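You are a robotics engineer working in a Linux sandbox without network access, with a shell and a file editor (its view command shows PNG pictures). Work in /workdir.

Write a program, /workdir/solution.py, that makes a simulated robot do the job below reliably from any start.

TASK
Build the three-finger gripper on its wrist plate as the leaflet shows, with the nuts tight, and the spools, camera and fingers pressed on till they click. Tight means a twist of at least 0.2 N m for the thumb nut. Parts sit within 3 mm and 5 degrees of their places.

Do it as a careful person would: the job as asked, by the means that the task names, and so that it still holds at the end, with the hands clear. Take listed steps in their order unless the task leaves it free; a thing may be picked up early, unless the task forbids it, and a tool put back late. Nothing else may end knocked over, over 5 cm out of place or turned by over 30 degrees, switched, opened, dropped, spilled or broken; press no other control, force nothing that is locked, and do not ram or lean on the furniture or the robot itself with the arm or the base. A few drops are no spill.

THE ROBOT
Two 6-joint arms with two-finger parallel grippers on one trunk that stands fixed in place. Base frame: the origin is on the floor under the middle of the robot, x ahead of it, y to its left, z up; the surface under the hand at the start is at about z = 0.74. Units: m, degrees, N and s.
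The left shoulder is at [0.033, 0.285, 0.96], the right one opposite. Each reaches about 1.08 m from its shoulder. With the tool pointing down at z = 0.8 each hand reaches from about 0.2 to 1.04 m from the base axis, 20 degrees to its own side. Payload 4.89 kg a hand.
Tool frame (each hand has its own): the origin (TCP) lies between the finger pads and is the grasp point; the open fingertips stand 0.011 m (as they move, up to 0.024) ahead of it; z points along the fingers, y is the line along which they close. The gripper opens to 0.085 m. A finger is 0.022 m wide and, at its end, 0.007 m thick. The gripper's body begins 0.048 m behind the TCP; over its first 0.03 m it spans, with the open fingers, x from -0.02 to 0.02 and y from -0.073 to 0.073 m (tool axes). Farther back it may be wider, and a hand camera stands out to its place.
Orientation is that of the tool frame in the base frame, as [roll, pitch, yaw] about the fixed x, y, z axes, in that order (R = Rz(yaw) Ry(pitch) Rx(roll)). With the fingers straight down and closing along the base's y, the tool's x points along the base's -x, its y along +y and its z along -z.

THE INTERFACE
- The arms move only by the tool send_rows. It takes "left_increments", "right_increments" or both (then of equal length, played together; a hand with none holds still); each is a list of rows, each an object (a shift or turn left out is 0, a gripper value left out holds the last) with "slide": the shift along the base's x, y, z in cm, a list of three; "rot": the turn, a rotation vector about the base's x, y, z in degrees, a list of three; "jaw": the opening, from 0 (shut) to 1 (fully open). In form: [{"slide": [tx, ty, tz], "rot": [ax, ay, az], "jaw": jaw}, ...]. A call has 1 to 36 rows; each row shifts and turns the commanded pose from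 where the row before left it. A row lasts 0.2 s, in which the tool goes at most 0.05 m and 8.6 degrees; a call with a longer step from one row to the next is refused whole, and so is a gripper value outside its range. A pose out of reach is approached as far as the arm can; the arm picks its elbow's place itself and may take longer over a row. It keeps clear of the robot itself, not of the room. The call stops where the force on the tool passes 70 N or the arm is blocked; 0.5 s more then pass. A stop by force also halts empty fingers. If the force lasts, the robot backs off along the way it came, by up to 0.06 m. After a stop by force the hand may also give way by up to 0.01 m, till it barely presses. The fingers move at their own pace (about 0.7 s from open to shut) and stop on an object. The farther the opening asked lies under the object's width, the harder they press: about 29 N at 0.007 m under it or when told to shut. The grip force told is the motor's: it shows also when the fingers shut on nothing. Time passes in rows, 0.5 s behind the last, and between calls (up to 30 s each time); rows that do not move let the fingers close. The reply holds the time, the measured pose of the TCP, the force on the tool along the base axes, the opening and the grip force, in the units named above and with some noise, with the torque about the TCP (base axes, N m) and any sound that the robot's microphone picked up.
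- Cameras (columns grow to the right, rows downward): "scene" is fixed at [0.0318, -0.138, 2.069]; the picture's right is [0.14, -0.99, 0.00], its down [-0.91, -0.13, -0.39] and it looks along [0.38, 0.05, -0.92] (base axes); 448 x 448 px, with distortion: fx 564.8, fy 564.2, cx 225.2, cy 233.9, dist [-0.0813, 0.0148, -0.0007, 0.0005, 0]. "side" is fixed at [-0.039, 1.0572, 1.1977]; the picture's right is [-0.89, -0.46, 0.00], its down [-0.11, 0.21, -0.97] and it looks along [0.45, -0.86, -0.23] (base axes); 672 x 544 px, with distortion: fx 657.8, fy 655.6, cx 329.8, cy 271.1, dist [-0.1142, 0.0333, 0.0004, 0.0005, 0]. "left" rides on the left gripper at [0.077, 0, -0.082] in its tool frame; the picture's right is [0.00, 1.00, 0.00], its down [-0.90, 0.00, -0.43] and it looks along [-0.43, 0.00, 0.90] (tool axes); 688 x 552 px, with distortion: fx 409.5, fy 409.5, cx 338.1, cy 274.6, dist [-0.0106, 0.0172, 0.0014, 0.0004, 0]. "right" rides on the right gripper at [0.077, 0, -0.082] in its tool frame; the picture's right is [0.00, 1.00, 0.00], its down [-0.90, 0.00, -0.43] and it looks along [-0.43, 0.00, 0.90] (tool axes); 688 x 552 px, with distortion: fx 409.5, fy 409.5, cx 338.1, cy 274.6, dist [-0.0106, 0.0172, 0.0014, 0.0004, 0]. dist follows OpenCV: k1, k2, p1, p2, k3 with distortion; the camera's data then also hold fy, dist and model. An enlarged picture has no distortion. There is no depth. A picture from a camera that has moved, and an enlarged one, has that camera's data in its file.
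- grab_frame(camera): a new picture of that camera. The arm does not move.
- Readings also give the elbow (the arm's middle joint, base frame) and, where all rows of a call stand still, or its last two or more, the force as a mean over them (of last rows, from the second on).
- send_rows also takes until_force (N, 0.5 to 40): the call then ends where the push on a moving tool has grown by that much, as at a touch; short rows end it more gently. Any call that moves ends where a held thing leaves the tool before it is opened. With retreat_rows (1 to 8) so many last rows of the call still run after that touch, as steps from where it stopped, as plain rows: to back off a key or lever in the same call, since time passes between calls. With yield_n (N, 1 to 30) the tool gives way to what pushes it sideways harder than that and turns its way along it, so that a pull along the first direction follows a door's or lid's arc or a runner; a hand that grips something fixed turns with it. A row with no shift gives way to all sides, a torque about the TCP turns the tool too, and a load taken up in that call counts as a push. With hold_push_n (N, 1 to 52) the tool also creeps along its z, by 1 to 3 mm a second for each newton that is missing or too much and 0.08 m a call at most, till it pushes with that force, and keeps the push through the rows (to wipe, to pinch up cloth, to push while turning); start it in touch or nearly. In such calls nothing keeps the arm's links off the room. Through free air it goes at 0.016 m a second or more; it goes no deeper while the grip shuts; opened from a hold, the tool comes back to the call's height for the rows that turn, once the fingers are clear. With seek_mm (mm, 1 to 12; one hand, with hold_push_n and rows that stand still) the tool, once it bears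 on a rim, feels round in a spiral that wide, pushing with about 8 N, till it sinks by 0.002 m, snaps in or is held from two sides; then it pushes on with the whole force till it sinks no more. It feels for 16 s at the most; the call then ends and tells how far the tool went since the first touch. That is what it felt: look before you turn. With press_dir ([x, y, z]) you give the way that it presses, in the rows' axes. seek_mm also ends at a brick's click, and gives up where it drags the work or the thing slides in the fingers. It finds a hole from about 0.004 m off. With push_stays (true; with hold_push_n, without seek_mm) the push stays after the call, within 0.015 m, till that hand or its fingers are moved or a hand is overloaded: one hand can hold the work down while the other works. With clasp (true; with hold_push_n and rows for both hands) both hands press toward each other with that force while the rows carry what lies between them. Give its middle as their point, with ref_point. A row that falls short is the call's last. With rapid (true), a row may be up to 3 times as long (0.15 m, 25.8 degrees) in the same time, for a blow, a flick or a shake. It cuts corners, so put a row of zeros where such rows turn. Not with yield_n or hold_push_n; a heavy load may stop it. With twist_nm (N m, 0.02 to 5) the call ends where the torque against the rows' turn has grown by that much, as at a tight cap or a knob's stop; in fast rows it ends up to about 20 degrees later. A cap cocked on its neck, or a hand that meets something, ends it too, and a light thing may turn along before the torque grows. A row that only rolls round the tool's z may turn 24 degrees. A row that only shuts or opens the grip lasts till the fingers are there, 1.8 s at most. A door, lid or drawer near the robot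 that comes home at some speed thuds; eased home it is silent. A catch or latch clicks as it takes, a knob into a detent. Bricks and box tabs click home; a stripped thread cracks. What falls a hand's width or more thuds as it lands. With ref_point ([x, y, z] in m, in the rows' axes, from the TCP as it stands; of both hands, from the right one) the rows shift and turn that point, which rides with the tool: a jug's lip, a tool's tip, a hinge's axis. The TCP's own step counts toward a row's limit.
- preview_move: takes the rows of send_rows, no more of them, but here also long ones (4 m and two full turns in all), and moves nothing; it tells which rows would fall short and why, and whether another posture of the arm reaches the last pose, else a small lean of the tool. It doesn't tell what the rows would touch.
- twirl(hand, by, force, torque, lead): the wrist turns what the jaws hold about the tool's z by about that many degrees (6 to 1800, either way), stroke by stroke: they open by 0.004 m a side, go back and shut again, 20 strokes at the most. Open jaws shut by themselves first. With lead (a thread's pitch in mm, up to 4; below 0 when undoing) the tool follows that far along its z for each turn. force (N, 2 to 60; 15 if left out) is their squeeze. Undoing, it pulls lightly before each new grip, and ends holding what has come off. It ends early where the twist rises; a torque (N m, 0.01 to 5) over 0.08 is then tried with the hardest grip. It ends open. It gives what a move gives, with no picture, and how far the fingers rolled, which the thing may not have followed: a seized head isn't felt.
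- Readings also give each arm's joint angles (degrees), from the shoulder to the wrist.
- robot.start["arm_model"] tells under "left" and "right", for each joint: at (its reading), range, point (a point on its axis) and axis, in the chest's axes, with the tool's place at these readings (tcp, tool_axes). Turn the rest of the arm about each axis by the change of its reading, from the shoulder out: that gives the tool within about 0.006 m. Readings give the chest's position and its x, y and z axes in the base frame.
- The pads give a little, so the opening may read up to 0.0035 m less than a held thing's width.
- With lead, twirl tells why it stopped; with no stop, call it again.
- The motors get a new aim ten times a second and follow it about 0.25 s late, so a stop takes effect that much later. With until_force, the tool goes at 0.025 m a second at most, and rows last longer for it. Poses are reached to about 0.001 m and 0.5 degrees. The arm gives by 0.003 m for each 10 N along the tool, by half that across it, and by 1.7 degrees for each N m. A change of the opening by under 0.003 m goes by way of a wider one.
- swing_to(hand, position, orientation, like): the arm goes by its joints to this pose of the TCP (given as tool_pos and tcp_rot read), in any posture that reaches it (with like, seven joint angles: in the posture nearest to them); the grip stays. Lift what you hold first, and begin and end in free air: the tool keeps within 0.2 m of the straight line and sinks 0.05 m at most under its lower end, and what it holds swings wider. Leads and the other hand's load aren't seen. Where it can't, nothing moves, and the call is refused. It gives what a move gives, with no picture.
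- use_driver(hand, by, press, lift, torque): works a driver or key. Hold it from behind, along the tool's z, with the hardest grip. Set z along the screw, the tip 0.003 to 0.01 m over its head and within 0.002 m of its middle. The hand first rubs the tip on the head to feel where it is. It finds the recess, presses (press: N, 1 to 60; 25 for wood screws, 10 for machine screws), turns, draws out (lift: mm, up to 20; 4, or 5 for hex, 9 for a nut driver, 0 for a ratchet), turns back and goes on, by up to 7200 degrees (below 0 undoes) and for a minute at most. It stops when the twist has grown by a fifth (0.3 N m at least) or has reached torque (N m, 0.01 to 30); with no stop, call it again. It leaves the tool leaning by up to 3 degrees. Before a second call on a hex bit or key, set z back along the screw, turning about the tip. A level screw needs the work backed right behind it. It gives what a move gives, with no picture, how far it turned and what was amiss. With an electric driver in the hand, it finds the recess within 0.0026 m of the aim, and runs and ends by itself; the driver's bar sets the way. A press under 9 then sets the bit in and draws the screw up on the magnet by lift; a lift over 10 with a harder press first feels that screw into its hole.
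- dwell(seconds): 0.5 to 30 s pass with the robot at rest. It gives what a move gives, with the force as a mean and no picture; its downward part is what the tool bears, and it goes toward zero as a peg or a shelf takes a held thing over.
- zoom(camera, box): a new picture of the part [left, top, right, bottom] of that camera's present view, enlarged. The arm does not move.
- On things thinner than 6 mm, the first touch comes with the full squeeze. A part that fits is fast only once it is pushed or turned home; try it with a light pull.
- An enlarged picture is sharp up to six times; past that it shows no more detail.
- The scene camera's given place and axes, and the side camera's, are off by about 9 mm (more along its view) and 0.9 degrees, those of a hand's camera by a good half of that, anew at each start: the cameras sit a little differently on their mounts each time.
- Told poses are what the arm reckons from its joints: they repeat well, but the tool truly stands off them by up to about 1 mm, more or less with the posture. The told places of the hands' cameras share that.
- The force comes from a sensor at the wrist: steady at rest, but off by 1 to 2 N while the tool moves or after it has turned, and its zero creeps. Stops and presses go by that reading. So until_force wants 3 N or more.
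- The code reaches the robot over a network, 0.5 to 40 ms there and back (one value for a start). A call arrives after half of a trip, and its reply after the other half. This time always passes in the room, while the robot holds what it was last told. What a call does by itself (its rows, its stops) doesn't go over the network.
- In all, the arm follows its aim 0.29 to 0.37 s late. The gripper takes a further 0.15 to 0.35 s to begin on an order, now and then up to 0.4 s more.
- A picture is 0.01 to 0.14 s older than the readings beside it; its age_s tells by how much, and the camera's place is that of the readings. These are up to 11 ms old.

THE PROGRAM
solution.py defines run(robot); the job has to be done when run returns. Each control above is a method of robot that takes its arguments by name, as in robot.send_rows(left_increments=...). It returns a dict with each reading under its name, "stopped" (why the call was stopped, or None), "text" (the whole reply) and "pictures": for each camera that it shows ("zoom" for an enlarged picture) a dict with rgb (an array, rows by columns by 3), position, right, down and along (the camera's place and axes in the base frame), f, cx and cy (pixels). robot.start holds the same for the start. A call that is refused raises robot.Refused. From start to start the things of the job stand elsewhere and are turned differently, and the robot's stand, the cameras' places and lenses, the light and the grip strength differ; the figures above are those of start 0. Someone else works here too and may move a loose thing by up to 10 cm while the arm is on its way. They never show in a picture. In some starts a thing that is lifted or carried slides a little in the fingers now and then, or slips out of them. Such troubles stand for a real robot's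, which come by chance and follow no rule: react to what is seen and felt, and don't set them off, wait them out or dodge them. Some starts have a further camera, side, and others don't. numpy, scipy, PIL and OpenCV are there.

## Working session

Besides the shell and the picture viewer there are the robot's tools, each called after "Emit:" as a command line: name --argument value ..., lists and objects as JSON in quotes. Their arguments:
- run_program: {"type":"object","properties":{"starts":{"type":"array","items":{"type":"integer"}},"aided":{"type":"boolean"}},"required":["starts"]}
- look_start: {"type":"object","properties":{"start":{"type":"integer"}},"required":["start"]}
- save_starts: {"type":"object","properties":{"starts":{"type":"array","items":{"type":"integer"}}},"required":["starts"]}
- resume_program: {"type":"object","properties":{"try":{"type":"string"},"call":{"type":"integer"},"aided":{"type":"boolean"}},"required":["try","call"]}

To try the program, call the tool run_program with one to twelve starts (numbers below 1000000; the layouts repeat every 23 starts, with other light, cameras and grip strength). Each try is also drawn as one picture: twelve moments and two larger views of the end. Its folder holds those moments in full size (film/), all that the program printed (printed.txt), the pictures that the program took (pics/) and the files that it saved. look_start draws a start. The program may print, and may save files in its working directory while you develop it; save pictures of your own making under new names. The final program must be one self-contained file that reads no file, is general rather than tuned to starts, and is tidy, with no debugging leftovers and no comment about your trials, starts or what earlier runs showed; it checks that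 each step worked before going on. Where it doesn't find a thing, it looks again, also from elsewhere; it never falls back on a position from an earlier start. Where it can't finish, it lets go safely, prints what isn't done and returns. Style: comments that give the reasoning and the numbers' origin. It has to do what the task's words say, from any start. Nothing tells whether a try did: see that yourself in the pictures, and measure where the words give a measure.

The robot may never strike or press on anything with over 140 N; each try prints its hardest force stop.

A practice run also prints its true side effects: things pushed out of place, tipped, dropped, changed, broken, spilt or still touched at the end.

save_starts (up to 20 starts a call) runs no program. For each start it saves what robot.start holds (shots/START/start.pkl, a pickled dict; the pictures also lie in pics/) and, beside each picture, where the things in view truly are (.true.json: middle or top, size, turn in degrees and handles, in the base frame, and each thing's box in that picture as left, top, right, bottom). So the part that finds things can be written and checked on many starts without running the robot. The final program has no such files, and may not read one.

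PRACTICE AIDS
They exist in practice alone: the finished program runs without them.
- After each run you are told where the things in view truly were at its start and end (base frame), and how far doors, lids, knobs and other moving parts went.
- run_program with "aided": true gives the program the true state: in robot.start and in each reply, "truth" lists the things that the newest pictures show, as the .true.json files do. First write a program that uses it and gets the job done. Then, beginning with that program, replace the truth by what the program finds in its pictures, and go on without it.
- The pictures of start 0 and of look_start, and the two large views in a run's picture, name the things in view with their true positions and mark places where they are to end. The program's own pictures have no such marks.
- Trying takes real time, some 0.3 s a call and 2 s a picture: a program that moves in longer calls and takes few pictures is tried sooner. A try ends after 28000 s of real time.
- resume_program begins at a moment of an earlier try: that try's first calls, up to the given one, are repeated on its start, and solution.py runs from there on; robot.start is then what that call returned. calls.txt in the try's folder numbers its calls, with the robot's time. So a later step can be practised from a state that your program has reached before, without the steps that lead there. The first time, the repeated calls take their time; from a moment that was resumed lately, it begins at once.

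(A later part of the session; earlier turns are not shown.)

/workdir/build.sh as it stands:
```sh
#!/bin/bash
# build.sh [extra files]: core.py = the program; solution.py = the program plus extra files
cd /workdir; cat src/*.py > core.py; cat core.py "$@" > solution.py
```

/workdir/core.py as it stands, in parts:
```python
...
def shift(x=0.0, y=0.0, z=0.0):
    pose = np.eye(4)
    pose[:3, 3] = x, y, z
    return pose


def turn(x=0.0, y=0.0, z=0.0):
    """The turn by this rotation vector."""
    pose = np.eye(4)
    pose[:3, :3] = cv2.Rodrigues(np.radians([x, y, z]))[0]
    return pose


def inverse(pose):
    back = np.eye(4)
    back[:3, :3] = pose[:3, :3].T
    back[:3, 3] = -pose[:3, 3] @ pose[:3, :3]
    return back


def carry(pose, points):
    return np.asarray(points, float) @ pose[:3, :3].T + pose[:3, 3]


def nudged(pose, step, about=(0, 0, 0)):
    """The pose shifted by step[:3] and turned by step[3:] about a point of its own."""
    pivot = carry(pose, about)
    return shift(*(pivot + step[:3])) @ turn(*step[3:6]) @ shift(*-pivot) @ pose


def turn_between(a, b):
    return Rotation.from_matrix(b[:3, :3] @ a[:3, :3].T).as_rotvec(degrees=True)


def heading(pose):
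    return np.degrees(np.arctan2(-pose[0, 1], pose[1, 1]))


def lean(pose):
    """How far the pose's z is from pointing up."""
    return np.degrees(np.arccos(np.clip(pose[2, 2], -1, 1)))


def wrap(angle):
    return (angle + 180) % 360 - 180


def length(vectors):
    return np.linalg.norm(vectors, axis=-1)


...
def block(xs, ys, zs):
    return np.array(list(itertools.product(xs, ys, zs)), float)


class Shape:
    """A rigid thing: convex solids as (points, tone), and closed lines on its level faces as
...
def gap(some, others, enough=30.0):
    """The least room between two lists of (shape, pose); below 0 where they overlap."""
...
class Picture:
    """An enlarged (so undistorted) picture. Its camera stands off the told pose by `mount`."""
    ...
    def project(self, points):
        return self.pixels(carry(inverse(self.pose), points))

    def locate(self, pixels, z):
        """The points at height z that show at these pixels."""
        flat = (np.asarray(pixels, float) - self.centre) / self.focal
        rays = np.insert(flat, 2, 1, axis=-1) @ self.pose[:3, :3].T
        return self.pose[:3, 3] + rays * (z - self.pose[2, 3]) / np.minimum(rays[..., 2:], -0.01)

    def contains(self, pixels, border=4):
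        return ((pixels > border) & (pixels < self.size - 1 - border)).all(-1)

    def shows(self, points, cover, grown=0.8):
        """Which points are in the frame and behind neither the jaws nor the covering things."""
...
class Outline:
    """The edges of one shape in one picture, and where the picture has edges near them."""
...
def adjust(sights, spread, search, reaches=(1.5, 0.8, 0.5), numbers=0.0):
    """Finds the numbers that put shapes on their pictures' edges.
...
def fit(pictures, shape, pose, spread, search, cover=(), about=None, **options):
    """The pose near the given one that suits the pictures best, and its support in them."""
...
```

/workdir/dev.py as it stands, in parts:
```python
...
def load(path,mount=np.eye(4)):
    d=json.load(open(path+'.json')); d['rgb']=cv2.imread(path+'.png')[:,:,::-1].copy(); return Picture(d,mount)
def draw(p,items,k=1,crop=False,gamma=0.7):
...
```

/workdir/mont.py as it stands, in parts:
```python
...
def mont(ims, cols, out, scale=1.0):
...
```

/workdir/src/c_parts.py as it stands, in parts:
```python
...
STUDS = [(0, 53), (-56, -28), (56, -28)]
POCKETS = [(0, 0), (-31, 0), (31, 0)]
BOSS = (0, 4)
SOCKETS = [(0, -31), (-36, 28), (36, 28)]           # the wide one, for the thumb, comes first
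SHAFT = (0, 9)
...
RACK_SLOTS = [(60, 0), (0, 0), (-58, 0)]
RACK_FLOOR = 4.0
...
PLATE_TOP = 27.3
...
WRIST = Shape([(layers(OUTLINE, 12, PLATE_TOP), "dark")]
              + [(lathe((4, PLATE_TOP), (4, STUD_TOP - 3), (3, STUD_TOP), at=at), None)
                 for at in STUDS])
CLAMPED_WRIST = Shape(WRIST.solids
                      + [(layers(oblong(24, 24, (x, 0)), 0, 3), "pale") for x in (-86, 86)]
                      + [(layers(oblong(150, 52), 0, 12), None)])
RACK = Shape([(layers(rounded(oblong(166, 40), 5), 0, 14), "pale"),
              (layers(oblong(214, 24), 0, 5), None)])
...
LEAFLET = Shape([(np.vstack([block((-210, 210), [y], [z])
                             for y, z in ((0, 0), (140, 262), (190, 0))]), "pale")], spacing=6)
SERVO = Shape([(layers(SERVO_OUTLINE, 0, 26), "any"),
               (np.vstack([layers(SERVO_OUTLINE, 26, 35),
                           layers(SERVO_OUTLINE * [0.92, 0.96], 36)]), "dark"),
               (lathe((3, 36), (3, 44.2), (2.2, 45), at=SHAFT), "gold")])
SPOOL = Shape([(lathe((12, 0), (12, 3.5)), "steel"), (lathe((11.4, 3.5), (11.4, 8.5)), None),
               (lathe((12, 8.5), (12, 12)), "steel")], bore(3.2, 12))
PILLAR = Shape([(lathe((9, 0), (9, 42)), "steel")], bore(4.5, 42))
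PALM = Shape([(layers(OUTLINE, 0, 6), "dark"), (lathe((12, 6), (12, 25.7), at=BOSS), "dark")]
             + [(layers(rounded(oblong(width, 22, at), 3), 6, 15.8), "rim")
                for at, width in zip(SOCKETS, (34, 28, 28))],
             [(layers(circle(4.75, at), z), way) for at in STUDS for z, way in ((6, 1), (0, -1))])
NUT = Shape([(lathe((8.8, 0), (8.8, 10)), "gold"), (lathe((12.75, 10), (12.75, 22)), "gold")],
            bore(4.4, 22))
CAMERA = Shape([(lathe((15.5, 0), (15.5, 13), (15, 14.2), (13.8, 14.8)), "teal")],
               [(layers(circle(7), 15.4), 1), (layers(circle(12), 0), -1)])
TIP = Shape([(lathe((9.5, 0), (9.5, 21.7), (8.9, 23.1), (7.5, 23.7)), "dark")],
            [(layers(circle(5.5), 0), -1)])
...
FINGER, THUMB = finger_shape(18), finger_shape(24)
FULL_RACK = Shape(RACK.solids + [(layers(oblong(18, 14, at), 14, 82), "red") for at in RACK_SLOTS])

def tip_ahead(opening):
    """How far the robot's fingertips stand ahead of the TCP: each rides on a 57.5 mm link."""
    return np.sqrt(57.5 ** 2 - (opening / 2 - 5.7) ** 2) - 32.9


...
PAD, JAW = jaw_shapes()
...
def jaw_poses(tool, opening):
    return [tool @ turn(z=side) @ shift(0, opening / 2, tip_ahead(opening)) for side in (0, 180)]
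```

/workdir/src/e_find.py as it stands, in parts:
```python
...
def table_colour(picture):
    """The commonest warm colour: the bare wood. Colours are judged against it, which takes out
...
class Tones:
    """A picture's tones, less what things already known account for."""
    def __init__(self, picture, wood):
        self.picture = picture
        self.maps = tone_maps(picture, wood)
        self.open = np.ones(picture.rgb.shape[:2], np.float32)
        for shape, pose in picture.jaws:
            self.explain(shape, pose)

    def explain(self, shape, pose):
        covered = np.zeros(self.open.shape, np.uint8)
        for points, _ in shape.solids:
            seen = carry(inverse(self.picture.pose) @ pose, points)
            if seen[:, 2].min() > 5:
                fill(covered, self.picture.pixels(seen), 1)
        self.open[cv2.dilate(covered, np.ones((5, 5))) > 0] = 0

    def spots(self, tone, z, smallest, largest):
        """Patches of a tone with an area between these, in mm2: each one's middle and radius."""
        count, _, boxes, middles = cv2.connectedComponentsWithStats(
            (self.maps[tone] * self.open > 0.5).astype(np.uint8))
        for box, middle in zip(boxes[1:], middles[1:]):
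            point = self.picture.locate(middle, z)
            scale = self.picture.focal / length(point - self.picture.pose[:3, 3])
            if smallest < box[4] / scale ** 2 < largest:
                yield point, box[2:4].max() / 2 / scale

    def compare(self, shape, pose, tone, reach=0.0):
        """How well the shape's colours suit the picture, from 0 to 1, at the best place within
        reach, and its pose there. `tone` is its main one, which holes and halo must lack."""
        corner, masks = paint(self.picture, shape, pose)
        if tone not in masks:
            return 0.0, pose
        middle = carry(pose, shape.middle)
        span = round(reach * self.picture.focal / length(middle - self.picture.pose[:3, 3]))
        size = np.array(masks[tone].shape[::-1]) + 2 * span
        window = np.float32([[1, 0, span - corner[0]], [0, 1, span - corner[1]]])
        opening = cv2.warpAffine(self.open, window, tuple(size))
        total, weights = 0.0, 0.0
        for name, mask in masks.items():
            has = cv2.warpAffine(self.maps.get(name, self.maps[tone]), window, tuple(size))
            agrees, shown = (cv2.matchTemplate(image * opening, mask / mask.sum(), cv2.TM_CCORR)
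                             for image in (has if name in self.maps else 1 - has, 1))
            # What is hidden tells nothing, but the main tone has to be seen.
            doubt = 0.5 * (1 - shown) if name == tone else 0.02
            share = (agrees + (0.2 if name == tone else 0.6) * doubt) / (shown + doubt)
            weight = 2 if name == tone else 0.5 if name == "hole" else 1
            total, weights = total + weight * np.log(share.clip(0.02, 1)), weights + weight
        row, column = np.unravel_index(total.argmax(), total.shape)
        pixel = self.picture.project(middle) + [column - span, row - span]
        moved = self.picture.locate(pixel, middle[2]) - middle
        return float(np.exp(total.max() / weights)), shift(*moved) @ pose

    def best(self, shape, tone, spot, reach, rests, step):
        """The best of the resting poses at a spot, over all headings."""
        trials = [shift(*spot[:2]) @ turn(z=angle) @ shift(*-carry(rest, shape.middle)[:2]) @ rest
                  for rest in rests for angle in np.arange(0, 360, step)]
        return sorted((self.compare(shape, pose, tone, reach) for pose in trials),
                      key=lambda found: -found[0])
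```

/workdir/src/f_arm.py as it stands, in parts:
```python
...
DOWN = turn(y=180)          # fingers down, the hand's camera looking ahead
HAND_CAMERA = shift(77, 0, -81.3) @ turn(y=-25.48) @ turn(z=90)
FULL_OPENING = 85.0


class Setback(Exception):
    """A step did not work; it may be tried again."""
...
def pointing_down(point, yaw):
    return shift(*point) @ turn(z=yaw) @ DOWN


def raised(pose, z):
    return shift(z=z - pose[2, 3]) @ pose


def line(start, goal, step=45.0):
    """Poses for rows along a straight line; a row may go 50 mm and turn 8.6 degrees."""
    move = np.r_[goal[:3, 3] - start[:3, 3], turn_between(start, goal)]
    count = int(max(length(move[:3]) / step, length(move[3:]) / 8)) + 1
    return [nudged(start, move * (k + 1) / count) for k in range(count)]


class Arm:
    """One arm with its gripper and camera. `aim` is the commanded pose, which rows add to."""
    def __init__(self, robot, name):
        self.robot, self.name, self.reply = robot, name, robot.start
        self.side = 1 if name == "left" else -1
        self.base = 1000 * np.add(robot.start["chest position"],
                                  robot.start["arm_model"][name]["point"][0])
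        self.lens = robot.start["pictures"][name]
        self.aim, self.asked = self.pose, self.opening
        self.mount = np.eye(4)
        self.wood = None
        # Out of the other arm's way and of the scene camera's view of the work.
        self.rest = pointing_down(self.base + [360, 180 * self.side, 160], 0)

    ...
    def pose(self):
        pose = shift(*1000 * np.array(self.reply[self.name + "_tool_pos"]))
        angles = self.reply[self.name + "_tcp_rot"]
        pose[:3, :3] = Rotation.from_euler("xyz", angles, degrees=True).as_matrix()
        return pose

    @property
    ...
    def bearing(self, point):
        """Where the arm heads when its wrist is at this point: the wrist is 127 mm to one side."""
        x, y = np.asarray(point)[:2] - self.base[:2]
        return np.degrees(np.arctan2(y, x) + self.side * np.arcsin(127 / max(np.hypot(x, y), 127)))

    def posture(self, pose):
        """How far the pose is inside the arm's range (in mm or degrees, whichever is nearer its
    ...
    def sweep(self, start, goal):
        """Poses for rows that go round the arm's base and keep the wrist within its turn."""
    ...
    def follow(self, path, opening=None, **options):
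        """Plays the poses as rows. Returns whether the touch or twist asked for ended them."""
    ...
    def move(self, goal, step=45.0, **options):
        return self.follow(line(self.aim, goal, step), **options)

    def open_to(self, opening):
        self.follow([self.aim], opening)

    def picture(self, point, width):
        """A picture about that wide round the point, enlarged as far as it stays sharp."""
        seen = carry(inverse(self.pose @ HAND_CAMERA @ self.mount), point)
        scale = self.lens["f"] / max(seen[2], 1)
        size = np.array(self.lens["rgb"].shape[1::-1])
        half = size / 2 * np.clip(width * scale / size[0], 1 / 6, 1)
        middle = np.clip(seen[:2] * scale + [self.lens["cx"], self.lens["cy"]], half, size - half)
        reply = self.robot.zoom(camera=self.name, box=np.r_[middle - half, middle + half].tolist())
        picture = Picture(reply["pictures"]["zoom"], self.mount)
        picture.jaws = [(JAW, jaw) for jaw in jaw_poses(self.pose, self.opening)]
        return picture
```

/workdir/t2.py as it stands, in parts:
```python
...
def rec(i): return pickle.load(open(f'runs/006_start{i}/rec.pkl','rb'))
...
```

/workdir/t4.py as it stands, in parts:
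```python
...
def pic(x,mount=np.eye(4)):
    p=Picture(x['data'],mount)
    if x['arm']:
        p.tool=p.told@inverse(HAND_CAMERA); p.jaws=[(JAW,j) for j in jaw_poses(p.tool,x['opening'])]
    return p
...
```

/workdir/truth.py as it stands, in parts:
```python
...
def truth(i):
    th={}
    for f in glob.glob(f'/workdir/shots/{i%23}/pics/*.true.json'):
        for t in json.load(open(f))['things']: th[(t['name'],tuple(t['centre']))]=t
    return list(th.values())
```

```bash
cd /workdir && python3 - <<'EOF'
s=open('src/c_parts.py').read()
s=s.replace('''

def tip_ahead(opening):''','''

class Kind:
    """A kind of part, and how it is found, held and fitted.

    tone, area: its main colour, and how many mm2 of that may show
    grips: (turn of the jaws about its z, its width between them); a round part takes any turn
    hold: where the robot's fingertips come to lie, in the part's own frame
    sinks: how far it goes from the first touch to its seat
    clicks: whether it has to be pressed past a catch
    """

    def __init__(self, name, shape, tone, area, grips, hold, sinks, clicks=False):
        self.name, self.shape, self.tone, self.area = name, shape, tone, area
        self.hold, self.sinks, self.clicks = hold, sinks, clicks
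        self.round = np.isscalar(grips)
        self.grips = [(yaw, grips) for yaw in range(0, 360, 15)] if self.round else grips

    def grip(self, yaw, width, tilt=0):
        """The tool's pose in the part's frame."""
        dip = 7 * abs(np.sin(np.radians(tilt)))          # of the corner of a tilted fingertip
        return (shift(*self.hold) @ shift(z=dip) @ turn(z=yaw) @ turn(y=tilt)
                @ shift(z=tip_ahead(width)) @ DOWN)


KINDS = {kind.name: kind for kind in (
    Kind("palm plate", PALM, "dark", (5000, 22000), [(yaw, 24) for yaw in range(0, 360, 15)],
         (*BOSS, 12), 20),
    Kind("servo", SERVO, "dark", (450, 4000), [(90, 20), (270, 20), (0, 40), (180, 40)],
         (0, 0, 18), 10),
    Kind("finger tip", TIP, "dark", (180, 1400), 19, (0, 0, 5), 13),
    Kind("thumb nut", NUT, "gold", (250, 1600), 25.5, (0, 0, 10), 12),
    Kind("camera", CAMERA, "teal", (300, 1400), 31, (0, 0, 2.5), 8, clicks=True),
    Kind("spool", SPOOL, "pale", (250, 900), 24, (0, 0, 2), 9, clicks=True),
    Kind("pillar", PILLAR, "pale", (80, 1000), 18, (0, 0, 22), 62),
    Kind("thumb", THUMB, "red", (0, 0), [(90, 24), (270, 24)], (0, 3, 44), 10, clicks=True),
    Kind("finger", FINGER, "red", (0, 0), [(90, 18), (270, 18)], (0, 3, 44), 10, clicks=True))}


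def tip_ahead(opening):''')
open('src/c_parts.py','w').write(s)

s=open('src/f_arm.py').read()
s=s.replace("""        self.aim, self.asked = self.pose, self.opening
        self.mount = np.eye(4)
""","""        self.mount, self.bias = np.eye(4), np.zeros(6)
        self.aim, self.asked = self.pose, self.opening
""")
s=s.replace("""degrees=True).as_matrix()
        return pose
""","""degrees=True).as_matrix()
        return nudged(pose, self.bias)
""")
s=s.replace("""        picture.jaws = [(JAW, jaw) for jaw in jaw_poses(self.pose, self.opening)]
""","""        # The tool's readings stand up to 1 mm off its camera's; bring them into line.
        tool = picture.told @ inverse(HAND_CAMERA)
        self.bias = self.bias + np.r_[(tool - self.pose)[:3, 3], turn_between(self.pose, tool)]
        picture.jaws = [(JAW, jaw) for jaw in jaw_poses(tool, self.opening + PAD_GIVE)]
""")
s=s.replace("FULL_OPENING = 85.0\n","FULL_OPENING = 85.0\nPAD_GIVE = 0.3              # the pads stand this much wider than the opening reads\n")
open('src/f_arm.py','w').write(s)
EOF
cat > src/g_bench.py <<'EOF'


# ------------------------------------------------------------------------------------------------
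# What stands on the bench
# ------------------------------------------------------------------------------------------------

TABLE = 740.0


class Part:
    def __init__(self, kind, pose):
        self.kind, self.pose = kind, pose

    @property
    def body(self):
        return self.kind.shape, self.pose

    @property
    def middle(self):
        return carry(self.pose, self.kind.shape.middle)


class Bench:
    """The poses of the wrist plate, the rack and the leaflet, the loose parts, the parts that are
    fitted (in the plate's frame) and whatever else is in the way."""

    def __init__(self):
        self.plate = self.rack = self.leaflet = None
        self.loose, self.fitted, self.clutter = [], [], []

    def assembly(self):
        return [(part.kind.shape, self.plate @ part.pose) for part in self.fitted]

    def fixtures(self):
        return [(CLAMPED_WRIST, self.plate), (RACK, self.rack), (LEAFLET, self.leaflet)]

    def obstacles(self, without=None):
        return (self.fixtures() + self.assembly() + self.clutter
                + [part.body for part in self.loose if part is not without])

    def overview(self, picture):
        """Finds the plate, the rack and the leaflet in the scene camera's picture."""
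        tones = Tones(picture, table_colour(picture))
        centre, upright = picture.locate(picture.size / 2, TABLE), [shift(z=TABLE)]
        plate_score, self.plate = tones.best(CLAMPED_WRIST, "dark", centre, 400, upright, 10)[0]
        tones.explain(CLAMPED_WRIST, self.plate)
        rack_score, self.rack = tones.best(FULL_RACK, "red", centre, 400, upright, 10)[0]
        # The leaflet stands beyond the plate and faces the robot.
        beyond = shift(self.plate[0, 3] + 220, self.plate[1, 3], TABLE)
        trials = [tones.compare(LEAFLET, beyond @ turn(z=angle - 90), "pale", 200)
                  for angle in range(-25, 26, 5)]
        self.leaflet = fit([picture], LEAFLET, max(trials, key=lambda trial: trial[0])[1],
                           [20, 20, 0, 0, 0, 5], 0, reaches=(20, 12, 8, 5, 3))[0]
        return plate_score > 0.7 and rack_score > 0.5

    def move_plate(self, plate):
        """The scene camera errs alike for all three fixtures, so they are corrected together."""
        error = shift(*(plate - self.plate)[:2, 3])
        self.plate, self.rack, self.leaflet = plate, error @ self.rack, error @ self.leaflet

    def judge(self, tones, kind, pose, cover):
        """Fits a part to the picture's edges. Returns how sure that is, from 0 to 1, and the part."""
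        picture, shape = tones.picture, kind.shape
        turns = not kind.round or 45 < lean(pose) < 135
        pose, support = fit([picture], shape, pose, [4, 4, 0, 0, 0, 10 * turns], 0, cover,
                            reaches=(4, 2.5, 1.5, 0.8, 0.5))
        if (Outline(picture, shape, pose, cover).share < 0.5
                or not picture.contains(picture.project(carry(pose, shape.corners))).all()):
            return 0.0, None
        return support * tones.compare(shape, pose, kind.tone)[0], Part(kind, pose)

    def identify(self, tones, tone, spot, radius, area, cover):
        """The part that best explains a patch of colour, if any does."""
        trials = []
        for kind in KINDS.values():
            if kind.tone == tone and kind.area[0] < area < kind.area[1]:
                poses = tones.best(kind.shape, tone, spot, 0.6 * radius + 12, [shift(z=TABLE)],
                                   360 if kind.round else 12)
                trials += [self.judge(tones, kind, pose, cover)
                           for score, pose in poses[:2] if score > 0.5]
        for score, part in sorted(trials, key=lambda trial: -trial[0]):
            if score > 0.37 and gap([part.body], cover, 0) > -3:
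                return part
        return None

    def racked(self, tones, slot, cover):
        """The finger that stands in a slot of the rack, if any does."""
        trials = []
        for kind, facing in itertools.product((KINDS["thumb"], KINDS["finger"]), (0, 180)):
            pose = self.rack @ shift(*slot, RACK_FLOOR) @ turn(z=facing)
            score, pose = tones.compare(kind.shape, pose, kind.tone, 15)
            if score > 0.5:
                trials.append(self.judge(tones, kind, pose, cover))
        score, part = max(trials, key=lambda trial: trial[0], default=(0, None))
        return part if score > 0.37 else None

    def notice(self, picture, wood):
        """Brings the loose parts up to date with a picture. Returns those that it shows."""
        tones = Tones(picture, wood)
        cover = [(CLAMPED_WRIST, self.plate), (LEAFLET, self.leaflet)] + self.assembly()
        for body in cover:
            tones.explain(*body)
        seen = [part for part in (self.racked(tones, slot, cover) for slot in RACK_SLOTS) if part]
        cover += [(RACK, self.rack)] + [part.body for part in seen]
        for body in cover:
            tones.explain(*body)
        for tone in ("dark", "gold", "teal", "pale"):
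            tried = []
            while spots := [spot for spot in tones.spots(tone, TABLE + 20) if spot[2] not in tried]:
                spot = max(spots, key=lambda spot: spot[2])
                tried.append(spot[2])
                part = self.identify(tones, tone, *spot, cover)
                if part:
                    seen.append(part)
                    cover.append(part.body)
                    tones.explain(*part.body)

        def unseen(part):
            """Whether the part may still be there although the picture does not show it."""
            return (all(length(part.middle - other.middle) > 16 for other in seen)
                    and picture.shows(carry(part.pose, part.kind.shape.corners), cover, 0).mean() < 1)

        self.loose = [part for part in self.loose if unseen(part)] + seen
        return seen
EOF
python3 - <<'EOF'
s=open('/workdir/src/e_find.py').read()
a=s.index("    def spots(");b=s.index("    def compare(")
s=s[:a]+'''    def spots(self, tone, z):
        """The patches of a tone that are not specks: each one's middle, radius and area."""
        _, _, boxes, middles = cv2.connectedComponentsWithStats(
            (self.maps[tone] * self.open > 0.5).astype(np.uint8))
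        points = self.picture.locate(middles[1:], z)
        scales = self.picture.focal / carry(inverse(self.picture.pose), points)[:, 2]
        return [(point, box[2:4].max() / 2 / scale, box[4] / scale ** 2)
                for point, box, scale in zip(points, boxes[1:], scales) if box[4] > 60 * scale ** 2]

'''+s[b:]
open('/workdir/src/e_find.py','w').write(s)
EOF
cat > t10.py <<'EOF'
from t4 import *
from truth import truth
cal=pickle.load(open('tmp/cal.pkl','rb')); ims=[]
for i in (0,2,5,9,11,12):
    r=rec(i); b=Bench(); t0=time.time(); ok=b.overview(pic(r[0])); b.move_plate(shift(z=1)@cal[i,'right'][1]); t1=time.time()
    for x in r:
        if x['tag']!='survey': continue
        p=pic(x,cal[i,x['arm']][0]); seen=b.notice(p,table_colour(p))
        if i==int(sys.argv[1]): ims.append(draw(p,b.fixtures()+[q.body for q in seen]))
    tr=truth(i); o=[]
    for q in b.loose:
        t=min(tr,key=lambda t:length(1000*np.array(t['centre'][:2])-q.pose[:2,3])); e=length(1000*np.array(t['centre'][:2])-q.pose[:2,3])
        o.append(q.kind.name+(' %.1f'%e if q.kind.name in t['name'] and q.kind.tone!='red' else ' %s h%.0f'%((q.pose-b.plate)[:2,3].round(),heading(q.pose))))
    print(i,ok,len(b.loose),round(t1-t0,1),round(time.time()-t1,1),sorted(o))
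mont(ims,3,'tmp/a.png',.7)
EOF
./build.sh exp1.py; python3 t10.py 9
```

```text
0 True 20 1.0 6.5 ['camera [-87. -30.] h-0', 'finger [-120. -180.] h-89', 'finger [-121. -122.] h-91', 'finger tip 1.0', 'finger tip 1.3', 'finger tip 1.4', 'palm plate 10.7', 'pillar 1.2', 'pillar 1.4', 'pillar 1.9', 'servo 0.4', 'servo 1.0', 'servo 2.0', 'spool 0.8', 'spool 1.1', 'spool 1.6', 'thumb [-120. -240.] h90', 'thumb nut 1.1', 'thumb nut 1.3', 'thumb nut 1.5']
2 True 20 1.0 6.8 ['camera [ -46. -372.] h-0', 'finger [-119. -122.] h-90', 'finger [-120. -180.] h-90', 'finger tip 0.6', 'finger tip 1.1', 'finger tip 1.3', 'palm plate 11.4', 'pillar 0.7', 'pillar 0.9', 'pillar 1.4', 'servo 1.2', 'servo 2.0', 'servo 2.1', 'spool 1.0', 'spool 1.4', 'spool 2.8', 'thumb [-120. -240.] h90', 'thumb nut 1.2', 'thumb nut 1.7', 'thumb nut 2.4']
5 True 20 0.9 6.6 ['camera [-121.  -12.] h-0', 'finger [-120. -122.] h-89', 'finger [-120. -180.] h-90', 'finger tip 0.5', 'finger tip 0.8', 'finger tip 1.1', 'palm plate 10.9', 'pillar 0.3', 'pillar 0.5', 'pillar 0.7', 'servo 0.6', 'servo 0.7', 'servo 0.7', 'spool 0.5', 'spool 1.1', 'spool 1.4', 'thumb [-120. -240.] h89', 'thumb nut 0.3', 'thumb nut 0.7', 'thumb nut 1.2']
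9 True 20 0.8 5.8 ['camera [ -30. -181.] h-0', 'finger [-120. -122.] h-89', 'finger [-120. -180.] h-90', 'finger tip 0.4', 'finger tip 0.4', 'finger tip 0.7', 'palm plate 11.0', 'pillar 0.4', 'pillar 1.2', 'pillar 1.2', 'servo 0.5', 'servo 0.5', 'servo 1.2', 'spool 0.4', 'spool 0.5', 'spool 0.8', 'thumb [-120. -240.] h90', 'thumb nut 0.5', 'thumb nut 0.9', 'thumb nut 1.1']
11 True 20 0.9 6.5 ['camera [-147.  149.] h-0', 'finger [-120. -122.] h-89', 'finger [-120. -180.] h-89', 'finger tip 0.7', 'finger tip 0.8', 'finger tip 1.2', 'palm plate 12.2', 'pillar 0.7', 'pillar 0.9', 'pillar 1.5', 'servo 0.6', 'servo 0.7', 'servo 0.9', 'spool 0.9', 'spool 1.1', 'spool 1.2', 'thumb [-120. -240.] h89', 'thumb nut 0.5', 'thumb nut 0.5', 'thumb nut 0.8']
12 True 21 1.0 8.1 ['camera [-117.  225.] h-0', 'finger [-120. -122.] h-91', 'finger [-120. -180.] h-90', 'finger tip 0.2', 'finger tip 0.8', 'finger tip 1.2', 'finger tip [  37. -177.] h-0', 'finger tip [-183. -208.] h-0', 'palm plate 11.9', 'pillar 0.8', 'pillar 0.9', 'pillar 1.2', 'servo 1.0', 'servo 1.4', 'spool 0.7', 'spool 0.8', 'spool 1.0', 'thumb [-120. -240.] h89', 'thumb nut 0.1', 'thumb nut 0.4', 'thumb nut 0.5']
```

```bash
cd /workdir && sed -i 's/for i in (0,2,5,9,11,12):/for i in map(int,sys.argv[1:]):/' t10.py && python3 t10.py 12 >/dev/null
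```

```text
(no output)
```

View /workdir/tmp/a.png

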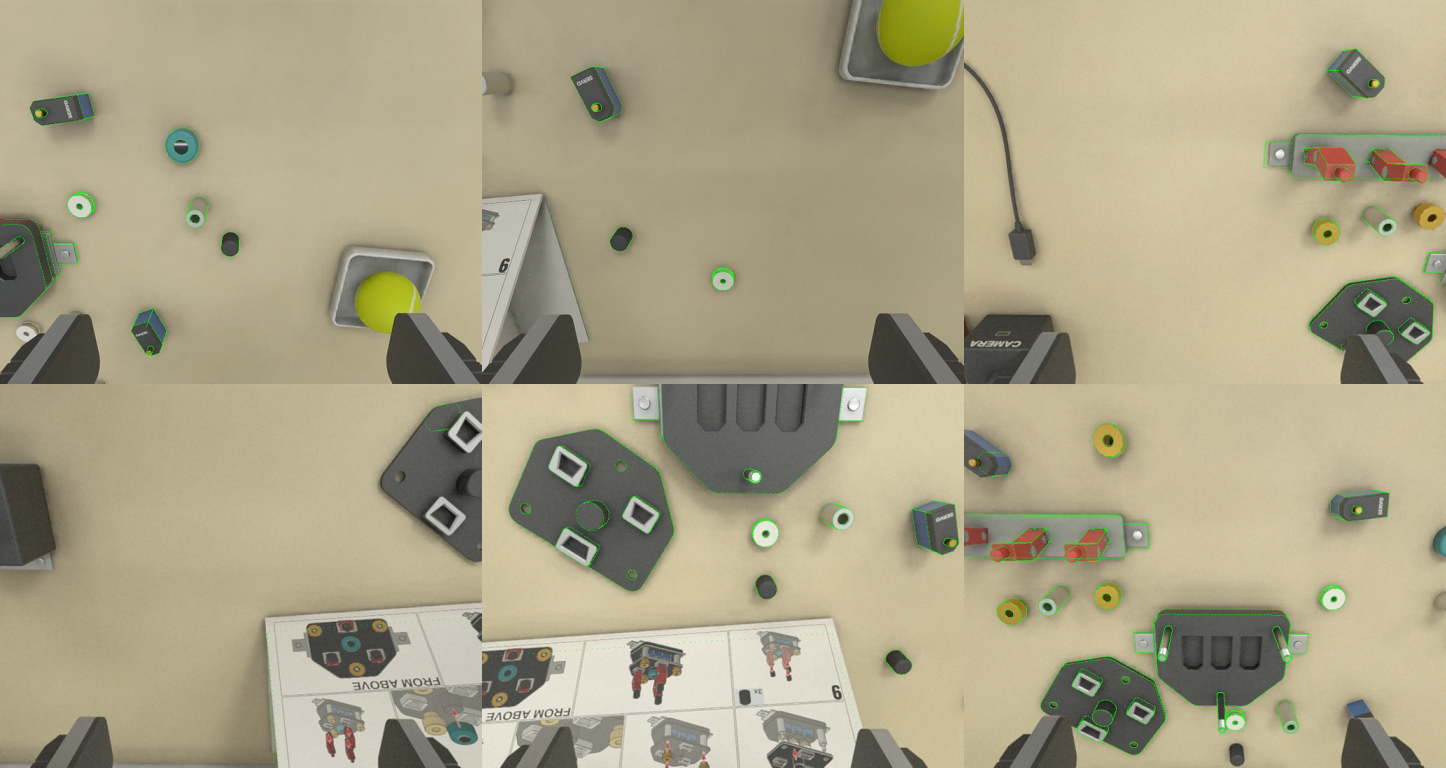

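```bash
cd /workdir && python3 - <<'EOF'
s=open('src/g_bench.py').read()
a=s.index("    def judge(")
s=s[:a]+'''    def refine(self, pictures):
        """Fits the rack and the leaflet to pictures from the hands."""
        self.rack = fit(pictures, RACK, self.rack, [6, 6, 0, 0, 0, 3], 0, reaches=(8, 6, 3, 1.5))[0]
        self.leaflet = fit(pictures, LEAFLET, self.leaflet, [12, 12, 0, 0, 0, 3], 0,
                           reaches=(20, 15, 10, 6, 3))[0]

    def notice(self, picture, wood):
        """Brings the loose parts up to date with a picture. Returns those that it shows."""
        tones = Tones(picture, wood)
        for body in [(CLAMPED_WRIST, self.plate), (LEAFLET, self.leaflet)] + self.assembly():
            tones.explain(*body)
        seen, hidden = [], []

        def accept(trials):
            score, part = max((judge(tones, *trial) for trial in trials),
                              key=lambda found: found[0], default=(0, None))
            if score > 1:
                seen.append(part)
                tones.explain(*part.body)
            return score > 1

        for part in sorted(self.loose, key=lambda part: -part.kind.shape.height):
            shown = picture.shows(carry(part.pose, part.kind.shape.corners), tones.cover, 0).mean()
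            colour, pose = tones.compare(*part.body, part.kind.tone, 5) if shown else (0, None)
            if colour > 0.5 and accept([(part.kind, pose)]):
                continue
            if colour > 0.5 and shown < 1:
                tones.explain(*part.body)
            if colour > 0.5 and shown < 1 or shown < 0.7:
                hidden.append(part)
        for slot in RACK_SLOTS:
            foot = self.rack @ shift(*slot, RACK_FLOOR)
            if (picture.contains(picture.project(foot[:3, 3]))
                    and all(length((part.pose - foot)[:3, 3]) > 20 for part in seen + hidden)):
                accept((kind, tones.compare(kind.shape, foot @ turn(z=facing), "red", 8)[1])
                       for kind in (KINDS["thumb"], KINDS["finger"]) for facing in (0, 180))
        tones.explain(RACK, self.rack)
        for tone in ("dark", "gold", "teal", "pale"):
            tried = []
            while spots := [spot for spot in tones.spots(tone, TABLE + 20) if spot[2] not in tried]:
                spot = max(spots, key=lambda spot: spot[2])
                tried.append(spot[2])
                accept(guesses(tones, tone, *spot))
        self.loose = seen + [part for part in hidden
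                             if all(length(part.middle - other.middle) > 16 for other in seen)]
        return seen
'''
s=s.replace('''class Bench:''','''def guesses(tones, tone, spot, radius, area):
    """The kinds and poses that might explain a patch of colour."""
    for kind in KINDS.values():
        if kind.tone == tone and kind.area[0] < area < kind.area[1]:
            poses = tones.best(kind.shape, tone, spot, 0.6 * radius + 12, [shift(z=TABLE)],
                               360 if kind.round else 12)
            yield from ((kind, pose) for score, pose in poses[:2] if score > 0.5)


def judge(tones, kind, pose):
    """Fits a guess to the picture's edges. Returns a score, over 1 for a true part, and the part."""
    picture, shape = tones.picture, kind.shape
    turns = not kind.round or 45 < lean(pose) < 135
    pose, support = fit([picture], shape, pose, [4, 4, 0, 0, 0, 10 * turns], 0, tones.cover,
                        reaches=(4, 2.5, 1.5, 0.8, 0.5))
    if (Outline(picture, shape, pose, tones.cover).share < 0.5
            or not picture.contains(picture.project(carry(pose, shape.corners))).all()
            or gap([(shape, pose)], tones.cover, 0) < -4):
        return 0.0, None
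    # Bare metal mirrors the wood, so its sides show hardly any edge.
    enough = 0.36 if kind.tone == "pale" else 0.52
    return support * tones.compare(shape, pose, kind.tone)[0] / enough, Part(kind, pose)


class Bench:''')
open('src/g_bench.py','w').write(s)
s=open('src/e_find.py').read()
s=s.replace("""        for shape, pose in picture.jaws:
            self.explain(shape, pose)

    def explain(self, shape, pose):
""","""        self.cover = []
        for shape, pose in picture.jaws:
            self.explain(shape, pose)

    def explain(self, shape, pose):
        self.cover.append((shape, pose))
""")
open('src/e_find.py','w').write(s)
EOF
./build.sh exp1.py; python3 t10.py 12 0 2 5 9 11 | cut -c1-200
```

```text
12 True 20 0.8 3.9 ['camera [-117.  225.] h-0', 'finger [-120. -122.] h-91', 'finger [-120. -180.] h-90', 'finger tip 0.2', 'finger tip 0.8', 'finger tip 1.2', 'palm plate 11.9', 'pillar 0.8', 'pillar
0 True 20 0.9 3.8 ['camera [-87. -30.] h-0', 'finger [-120. -180.] h-89', 'finger [-121. -122.] h-91', 'finger tip 1.0', 'finger tip 1.3', 'finger tip 1.4', 'palm plate 10.7', 'pillar 1.2', 'pillar 1.
2 True 20 0.9 3.7 ['camera [ -46. -372.] h-0', 'finger [-119. -122.] h-90', 'finger [-120. -180.] h-90', 'finger tip 0.6', 'finger tip 1.1', 'finger tip 1.3', 'palm plate 11.5', 'pillar 0.7', 'pillar 
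5 True 20 1.0 3.4 ['camera [-121.  -12.] h-0', 'finger [-120. -122.] h-89', 'finger [-120. -180.] h-90', 'finger tip 0.5', 'finger tip 0.8', 'finger tip 1.1', 'palm plate 10.9', 'pillar 0.3', 'pillar 
9 True 20 0.8 4.8 ['camera [ -30. -181.] h-0', 'finger [-120. -122.] h-89', 'finger [-120. -180.] h-90', 'finger tip 0.4', 'finger tip 0.4', 'finger tip 0.7', 'palm plate 11.0', 'pillar 0.4', 'pillar 
11 True 20 1.2 4.8 ['camera [-147.  149.] h-0', 'finger [-120. -122.] h-89', 'finger [-120. -180.] h-89', 'finger tip 0.7', 'finger tip 0.8', 'finger tip 1.2', 'palm plate 12.2', 'pillar 0.7', 'pillar
```

```bash
cd /workdir && cat > src/h_job.py <<'EOF'


# ------------------------------------------------------------------------------------------------
# The job
# ------------------------------------------------------------------------------------------------

def note(*words):
    pass


def show(picture, bodies):
    pass


# Loose parts may be moved at any time, so the hands travel above the tallest of them everywhere.
LOOSE_LAYER = (Shape([(block((0, 1500), (-1500, 1500), (0, SERVO.height - 3)), None)], spacing=3000),
               shift(z=TABLE))


class Job:
    """One arm works at a time, while the other waits at its rest."""

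    def __init__(self, robot):
        self.robot, self.bench = robot, Bench()
        self.right, self.left = Arm(robot, "right"), Arm(robot, "left")
        self.arm = self.left
        self.held = None            # the part between the fingers, in the tool's frame

    # Moving ---------------------------------------------------------------------------------------

    def use(self, arm):
        if arm is not self.arm:
            self.travel(self.arm.rest)
        self.arm = arm
        if arm.plate is not None:
            self.bench.plate = arm.plate

    def reaches(self, arm, pose):
        """Whether the arm gets there and stays clear of the one that waits."""
        other = self.left if arm is self.right else self.right
        return (arm.posture(pose)[0] > 4 and length(pose[:2, 3] - other.base[:2]) > 400
                and length((pose - other.rest)[:2, 3]) > 280)

    def travel(self, goal, opening=None):
        """Goes up, across and down to the goal, no higher than it takes to clear everything."""
        arm, things = self.arm, self.bench.obstacles() + [LOOSE_LAYER]
        widest = max(arm.opening, opening or 0)

        def lowest(pose):
            while pose[2, 3] < 1150 and (
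                    arm.room(pose, widest, things, 13) < 12 or self.held
                    and gap([(self.held.kind.shape, pose @ self.held.pose)], things, 13) < 12):
                pose = shift(z=8) @ pose
            return pose[2, 3]

        way = [arm.aim] + arm.sweep(arm.aim, goal)
        heights = ndimage.maximum_filter1d([lowest(pose) for pose in way], 3)
        heights = np.minimum(np.maximum.accumulate(heights), np.maximum.accumulate(heights[::-1])[::-1])
        way = [raised(pose, z) for pose, z in zip(way, heights)]
        # The arm lags by a third of a second; a still row keeps it from cutting the corners.
        stops = [arm.aim, way[0]] + way + [way[-1], goal]
        arm.follow([row for a, b in zip(stops, stops[1:]) for row in line(a, b, 49)], opening)

    def over(self, point, height, yaw, opening=FULL_OPENING):
        """Goes above a point, or as near to that as the arm reaches."""
        arm, point = self.arm, np.array([point[0], point[1], TABLE + height])
        home = arm.base + [480, -150 * arm.side, 0]
        while not self.reaches(arm, pointing_down(point, yaw)) and length((home - point)[:2]) > 10:
            point[:2] += 10 * (home - point)[:2] / length((home - point)[:2])
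        self.travel(pointing_down(point, yaw), opening)

    # Looking --------------------------------------------------------------------------------------

    def calibrate(self):
        """Finds how the hand's camera sits on its mount, and the plate as this arm reckons it, from
        three views of the plate and one of the robot's own finger pads."""
        arm, views = self.arm, []
        centre = carry(self.bench.plate, (0, 10, 45))
        for yaw, height in ((0, 250), (-60, 190), (60, 190)):
            self.over(centre, height, arm.bearing(centre) + yaw)
            views.append(arm.picture(centre, 220 if views else 300))
            if not yaw:
                arm.wood = table_colour(views[0])
                tones = Tones(views[0], arm.wood)
                self.bench.move_plate(tones.compare(CLAMPED_WRIST, self.bench.plate, "dark", 70)[1])
                centre = carry(self.bench.plate, (0, 10, 45))
        arm.open_to(35)
        pads = arm.picture(carry(arm.pose, (5, 0, 5)), 90)
        jaws, pads.jaws = pads.jaws, []

        def sights(numbers):
            """The numbers: six for the mount, six for the plate, three for each view's own error."""
            mount, plate = shift(*numbers[:3]) @ turn(*numbers[3:6]), nudged(self.bench.plate, numbers[6:])
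            things = [(view, WRIST, shift(*error) @ plate)
                      for view, error in zip(views, numbers[12:].reshape(3, 3))]
            return [(picture, shape, picture.pose @ inverse(picture.told @ mount) @ pose, ())
                    for picture, shape, pose in things + [(pads, PAD, jaw) for _, jaw in jaws]]

        def support(numbers, count):
            return min(Outline(*sight).support() for sight in sights(numbers)[:count])

        spread = [4, 4, 8, 0.5, 0.5, 0.5, 10, 10, 1, 0.05, 0.05, 5] + [0.25] * 9
        # The mount errs most along the view, so the fit is begun from three depths.
        rough = max((adjust(lambda numbers: sights(numbers)[:3], spread, 25, (6, 4, 2, 1, 0.5),
                            depth * np.eye(21)[2]) for depth in (-14, 0, 14)),
                    key=lambda numbers: support(numbers, 3))
        numbers = adjust(sights, spread, 3, numbers=rough)
        note("calibrated", arm.name, numbers[:12], support(numbers, 5))
        if support(numbers, 5) < 0.62:
            raise Setback("the wrist plate does not show clearly")
        arm.mount = shift(*numbers[:3]) @ turn(*numbers[3:6])
        arm.plate = nudged(self.bench.plate, numbers[6:])
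        self.bench.move_plate(arm.plate)

    def prepare(self):
        for arm in (self.left, self.right):
            arm.follow(arm.sweep(arm.aim, arm.rest))
        rows, columns = self.robot.start["pictures"]["scene"]["rgb"].shape[:2]
        reply = self.robot.zoom(camera="scene", box=[0, 0, columns, rows])
        if not self.bench.overview(Picture(reply["pictures"]["zoom"], np.eye(4))):
            raise Setback("the wrist plate and the rack are not in view")
        survey = []
        for arm, spots in ((self.left, [(130, 300), (-130, 300)]),
                           (self.right, [(130, 0), (130, -330), (-130, -330), (-130, 0)])):
            self.use(arm)
            self.calibrate()
            for spot in spots:
                point = self.bench.plate[:3, 3] + [*spot, 0]
                self.over(point, 300, 0)
                survey.append((arm.picture(point, 520), arm.wood))
        self.bench.refine([picture for picture, _ in survey])
        for picture, wood in survey:
            seen = self.bench.notice(picture, wood)
            show(picture, self.bench.fixtures() + [part.body for part in seen])
        note("found", len(self.bench.loose))

    def look(self, point, width):
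        picture = self.arm.picture(point, width)
        seen = self.bench.notice(picture, self.arm.wood)
        show(picture, [part.body for part in seen])
        return seen

    # Taking ---------------------------------------------------------------------------------------

    def ease(self, arm, pose, width, things):
        """How good a pose is for gripping or letting go: room counts most, a straight wrist a little."""
        if not (self.reaches(arm, pose) and self.reaches(arm, shift(z=80) @ pose)):
            return -np.inf
        twist = abs(wrap(heading(pose) - arm.bearing(pose[:3, 3])))
        return arm.room(pose, width + 10, things, 5) - (twist / 100) ** 2

    def plan(self, arm, part, seat):
        """The best way for this arm to take a part to its seat: its merit, the grip, its width and
        the seat, which for a round part is turned as suits the hand best."""
        kind, things = part.kind, self.bench.obstacles(part)
        takes, leaves = (np.array([self.ease(arm, pose @ kind.grip(*grip), grip[1], things)
                                   for grip in kind.grips]) for pose in (part.pose, seat))
        merits = np.minimum.outer(takes, leaves) + 0.1 * np.add.outer(takes, leaves)
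        if not kind.round:
            merits[~np.eye(len(takes), dtype=bool)] = -np.inf
        take, leave = (kind.grips[k] for k in np.unravel_index(merits.argmax(), merits.shape))
        return merits.max(), kind.grip(*take), take[1], turn(z=leave[0] - take[0])

    def take(self, part, grip, width):
        arm, kind = self.arm, part.kind
        room = arm.room(part.pose @ grip, width + 10, self.bench.obstacles(part), 5)
        opening = width + max(4, 5 + room)
        rise = max(carry(part.pose, kind.shape.corners)[:, 2].max(), TABLE + 42) + 13 - carry(part.pose, kind.hold)[2]
        self.travel(shift(z=rise) @ part.pose @ grip, opening)
        seen = self.look(part.middle, 2.2 * kind.shape.radius + 110)
        same = [other for other in seen if other.kind is kind and length(other.middle - part.middle) < 6
                and length(turn_between(other.pose, part.pose)) < 8]
        if not same:
            raise Setback("it is not where it was seen")
        note("  at hover: off", (same[0].pose - part.pose)[:3, 3], "room", room)
        part = same[0]
        part.pose = shift(z=self.bench.plate[2, 3] - TABLE) @ part.pose
        goal = part.pose @ grip
        arm.move(shift(z=rise - 8) @ goal)
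        if arm.move(goal, until_force=6):
            arm.move(shift(z=rise) @ goal)
            raise Setback("the fingers met something on their way down")
        arm.open_to(max(0, width - 8))
        note("  gripped", arm.opening, "tool off", (arm.pose - goal)[:3, 3], turn_between(goal, arm.pose), arm.force)
        if abs(arm.opening - width) > 2.5:
            arm.open_to(opening)
            arm.move(shift(z=rise) @ goal)
            raise Setback("the fingers did not close on it")
        self.bench.loose.remove(part)
        self.held = Part(kind, inverse(arm.pose) @ part.pose)

    # Fitting --------------------------------------------------------------------------------------

    def measure(self, host, target):
        """Measures the held part, and the host that takes it, in one picture."""
        arm, bench, held = self.arm, self.bench, self.held
        shape = held.kind.shape
        low = carry(arm.pose @ held.pose, (0, 0, min(shape.height, 60) / 2 - 8))
        picture = arm.picture(low, 2.2 * min(shape.radius, 40) + 70 + 200 * (shape is PALM))
        tool = arm.pose
        guess = tool @ held.pose

        def pose_of(n):
            return tool @ nudged(held.pose, n, held.kind.hold)

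        spread = [1, 0.5, 0.6, 0.4, 1, 0 if held.kind.round else 1]
        n = adjust(lambda n: [(picture, shape, pose_of(n), ())], spread, 5)
        support = Outline(picture, shape, pose_of(n)).support()
        now = pose_of(n)
        held.pose = inverse(tool) @ now
        host_shape, host_pose = (host.kind.shape, bench.plate @ host.pose) if host else (WRIST, bench.plate)
        cover = [(shape, now)] + [(p.kind.shape, bench.plate @ p.pose) for p in bench.fitted if p is not host]
        cover += [(WRIST, bench.plate)] if host else []
        found, host_support = fit([picture], host_shape, host_pose, [0.7, 0.7, 0, 0, 0, 0.5 if host else 0.1], 0, cover)
        note("  in hand", n, support, "host", (found - host_pose)[:3, 3], turn_between(host_pose, found), host_support)
        show(picture, [(shape, now), (host_shape, found, cover)])
        return found @ target

    def insert(self, host, target):
        arm, bench, held = self.arm, self.bench, self.held
        kind = held.kind
        seat = bench.plate @ (host.pose if host else np.eye(4)) @ target
        self.travel(shift(z=kind.sinks + 13) @ seat @ inverse(held.pose))
        seat = self.measure(host, target)
        home = seat @ inverse(held.pose)

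        def state(tag):
            note("  " + tag, (arm.pose - home)[:3, 3], turn_between(home, arm.pose), "F", arm.force, "w", arm.opening)

        arm.move(shift(z=kind.sinks + 3) @ home)
        state("above")
        arm.move(shift(z=-12) @ home, until_force=6)
        state("touch")
        if arm.pose[2, 3] - home[2, 3] > kind.sinks - 3:
            arm.follow([arm.aim] * 3, hold_push_n=10, seek_mm=3)
            state("seek")
        if kind.name == "thumb nut":
            for _ in range(3):
                arm.reply = self.robot.twirl(hand=arm.name, by=1800, lead=1.25, torque=0.3)
                state("twirl")
                if arm.reply["stopped"]:
                    break
            arm.aim, arm.asked = arm.pose, arm.opening
        else:
            for push in (5, 15, 25, 35) if kind.clicks else (5, 15):
                arm.follow([arm.aim] * 5, hold_push_n=push)
                state("push %d" % push)
            arm.open_to(arm.opening + 8)
        self.held = None
        bench.fitted.append(Part(kind, inverse(bench.plate) @ seat))
        arm.move(shift(z=kind.shape.height - kind.hold[2] + 13) @ arm.aim)
        picture = arm.picture(carry(seat, kind.shape.middle), 2.2 * kind.shape.radius + 70)
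        cover = bench.assembly()[:-1] + [(WRIST, bench.plate)]
        found, support = fit([picture], kind.shape, seat, [0.3, 0.3, 4, 0.5, 0.5, 0 if kind.round else 1], 6, cover)
        note("  seen", (found - seat)[:3, 3], turn_between(seat, found), support)
        show(picture, [(kind.shape, found, cover)])
        return bench.fitted[-1]

    def step(self, name, host, target):
        kind, bench = KINDS[name], self.bench
        seat = bench.plate @ (host.pose if host else np.eye(4)) @ target
        for attempt in range(4):
            plans = [(*self.plan(arm, part, seat), arm, part) for part in bench.loose if part.kind is kind
                     for arm in (self.right, self.left)]
            merit, grip, width, spin, arm, part = max(plans, key=lambda p: p[0] + 3 * (p[4] is self.arm))
            note(name, arm.name, part.pose[:3, 3], "merit", merit, "width", width, "yaw", heading(part.pose @ grip), heading(seat @ spin @ grip))
            self.use(arm)
            try:
                self.take(part, grip, width)
            except Setback as why:
                note("  SETBACK", why)
                self.over(part.middle, 250, 0)
                self.look(part.middle, 400)
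                continue
            return self.insert(host, target @ spin)

    def build(self):
        servos = [self.step("servo", None, shift(*pocket, 17.3)) for pocket in POCKETS]
        for servo in servos:
            self.step("spool", servo, shift(*SHAFT, 36))
        for stud in STUDS:
            self.step("pillar", None, shift(*stud, PLATE_TOP))
        palm = self.step("palm plate", None, shift(z=PLATE_TOP + PILLAR.height))
        for stud in STUDS:
            self.step("thumb nut", None, shift(*stud, PLATE_TOP + PILLAR.height + 6))
        self.step("camera", palm, shift(*BOSS, 17.7))
        fingers = [self.step("thumb", palm, shift(*SOCKETS[0], 6) @ turn(z=180))]
        fingers += [self.step("finger", palm, shift(*socket, 6)) for socket in SOCKETS[1:]]
        for finger in fingers:
            self.step("finger tip", finger, shift(z=77.8))


def run(robot):
    job = Job(robot)
    job.prepare()
    job.build()
EOF
sed -i 's/        self.wood = None/        self.wood = self.plate = None/' src/f_arm.py
cat > dbg.py <<'EOF'


# ---- development hooks ----
import pickle, os, time, traceback
np.set_printoptions(precision=2, suppress=True, linewidth=200)
_S = dict(calls=0, t=0.0, pics=0)
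_log = open('log.txt', 'w')
def note(*words):
    print('[%d %.0f]' % (_S['calls'], _S['t']), *[('%.2f' % w if isinstance(w, (float, np.floating)) else w) for w in words], file=_log, flush=True)
def show(picture, bodies):
    im = (255 * (picture.rgb / 255) ** .7).astype(np.uint8)[:, :, ::-1].copy()
    for b in bodies:
        for x, y in Outline(picture, *b).at.round().astype(int): im[y, x] = (0, 255, 0)
    cv2.putText(im, str(_S['calls']), (5, 25), 0, .9, (0, 255, 255), 2)
    os.makedirs('ov', exist_ok=True); _S['pics'] += 1
    cv2.imwrite('ov_%03d_%03d.jpg' % (_S['calls'], _S['pics']), im, [cv2.IMWRITE_JPEG_QUALITY, 92])
class _Spy:
    def __init__(s, robot): s._r = robot; s.start = robot.start; s.Refused = robot.Refused
    def __getattr__(s, name):
        f = getattr(s._r, name)
        def call(**k):
            r = f(**k); _S['calls'] += 1; _S['t'] = r.get('time_s', _S['t']); _S['truth'] = r.get('truth')
            if name not in ('zoom', 'grab_frame'):
                extra = [x for x in r['text'].split('\n') if x and not x.startswith(('time_s', 'left_', 'right_', 'chest', 'left joints', 'right joints', 'stops so far')) and 'as much as was asked; the commanded pose now lies' not in x]
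                if extra: note('     >', name, extra, [q for q in r if not q.startswith(('time_s', 'left', 'right', 'chest', 'text', 'pictures', 'stop', 'truth'))])
            return r
        return call
_run = run
def run(robot):
    try: _run(_Spy(robot))
    except Exception:
        note(traceback.format_exc()); print(traceback.format_exc()[-600:])
EOF
./build.sh dbg.py; python3 - <<'EOF'
import pickle,numpy as np
S=[pickle.load(open(f'/workdir/shots/{i}/start.pkl','rb')) for i in range(20)]
for k in ('left_tool_pos','right_tool_pos','chest position'):
    a=np.array([s[k] for s in S]); print(k,a.min(0),a.max(0))
EOF
```

```text
left_tool_pos [0.5229 0.0712 1.0246] [0.6473 0.3453 1.1151]
right_tool_pos [ 0.4852 -0.4287  1.0179] [ 0.6548 -0.1405  1.1196]
chest position [-2.000e-04 -2.000e-04  9.598e-01] [2.000e-04 2.000e-04 9.602e-01]
```

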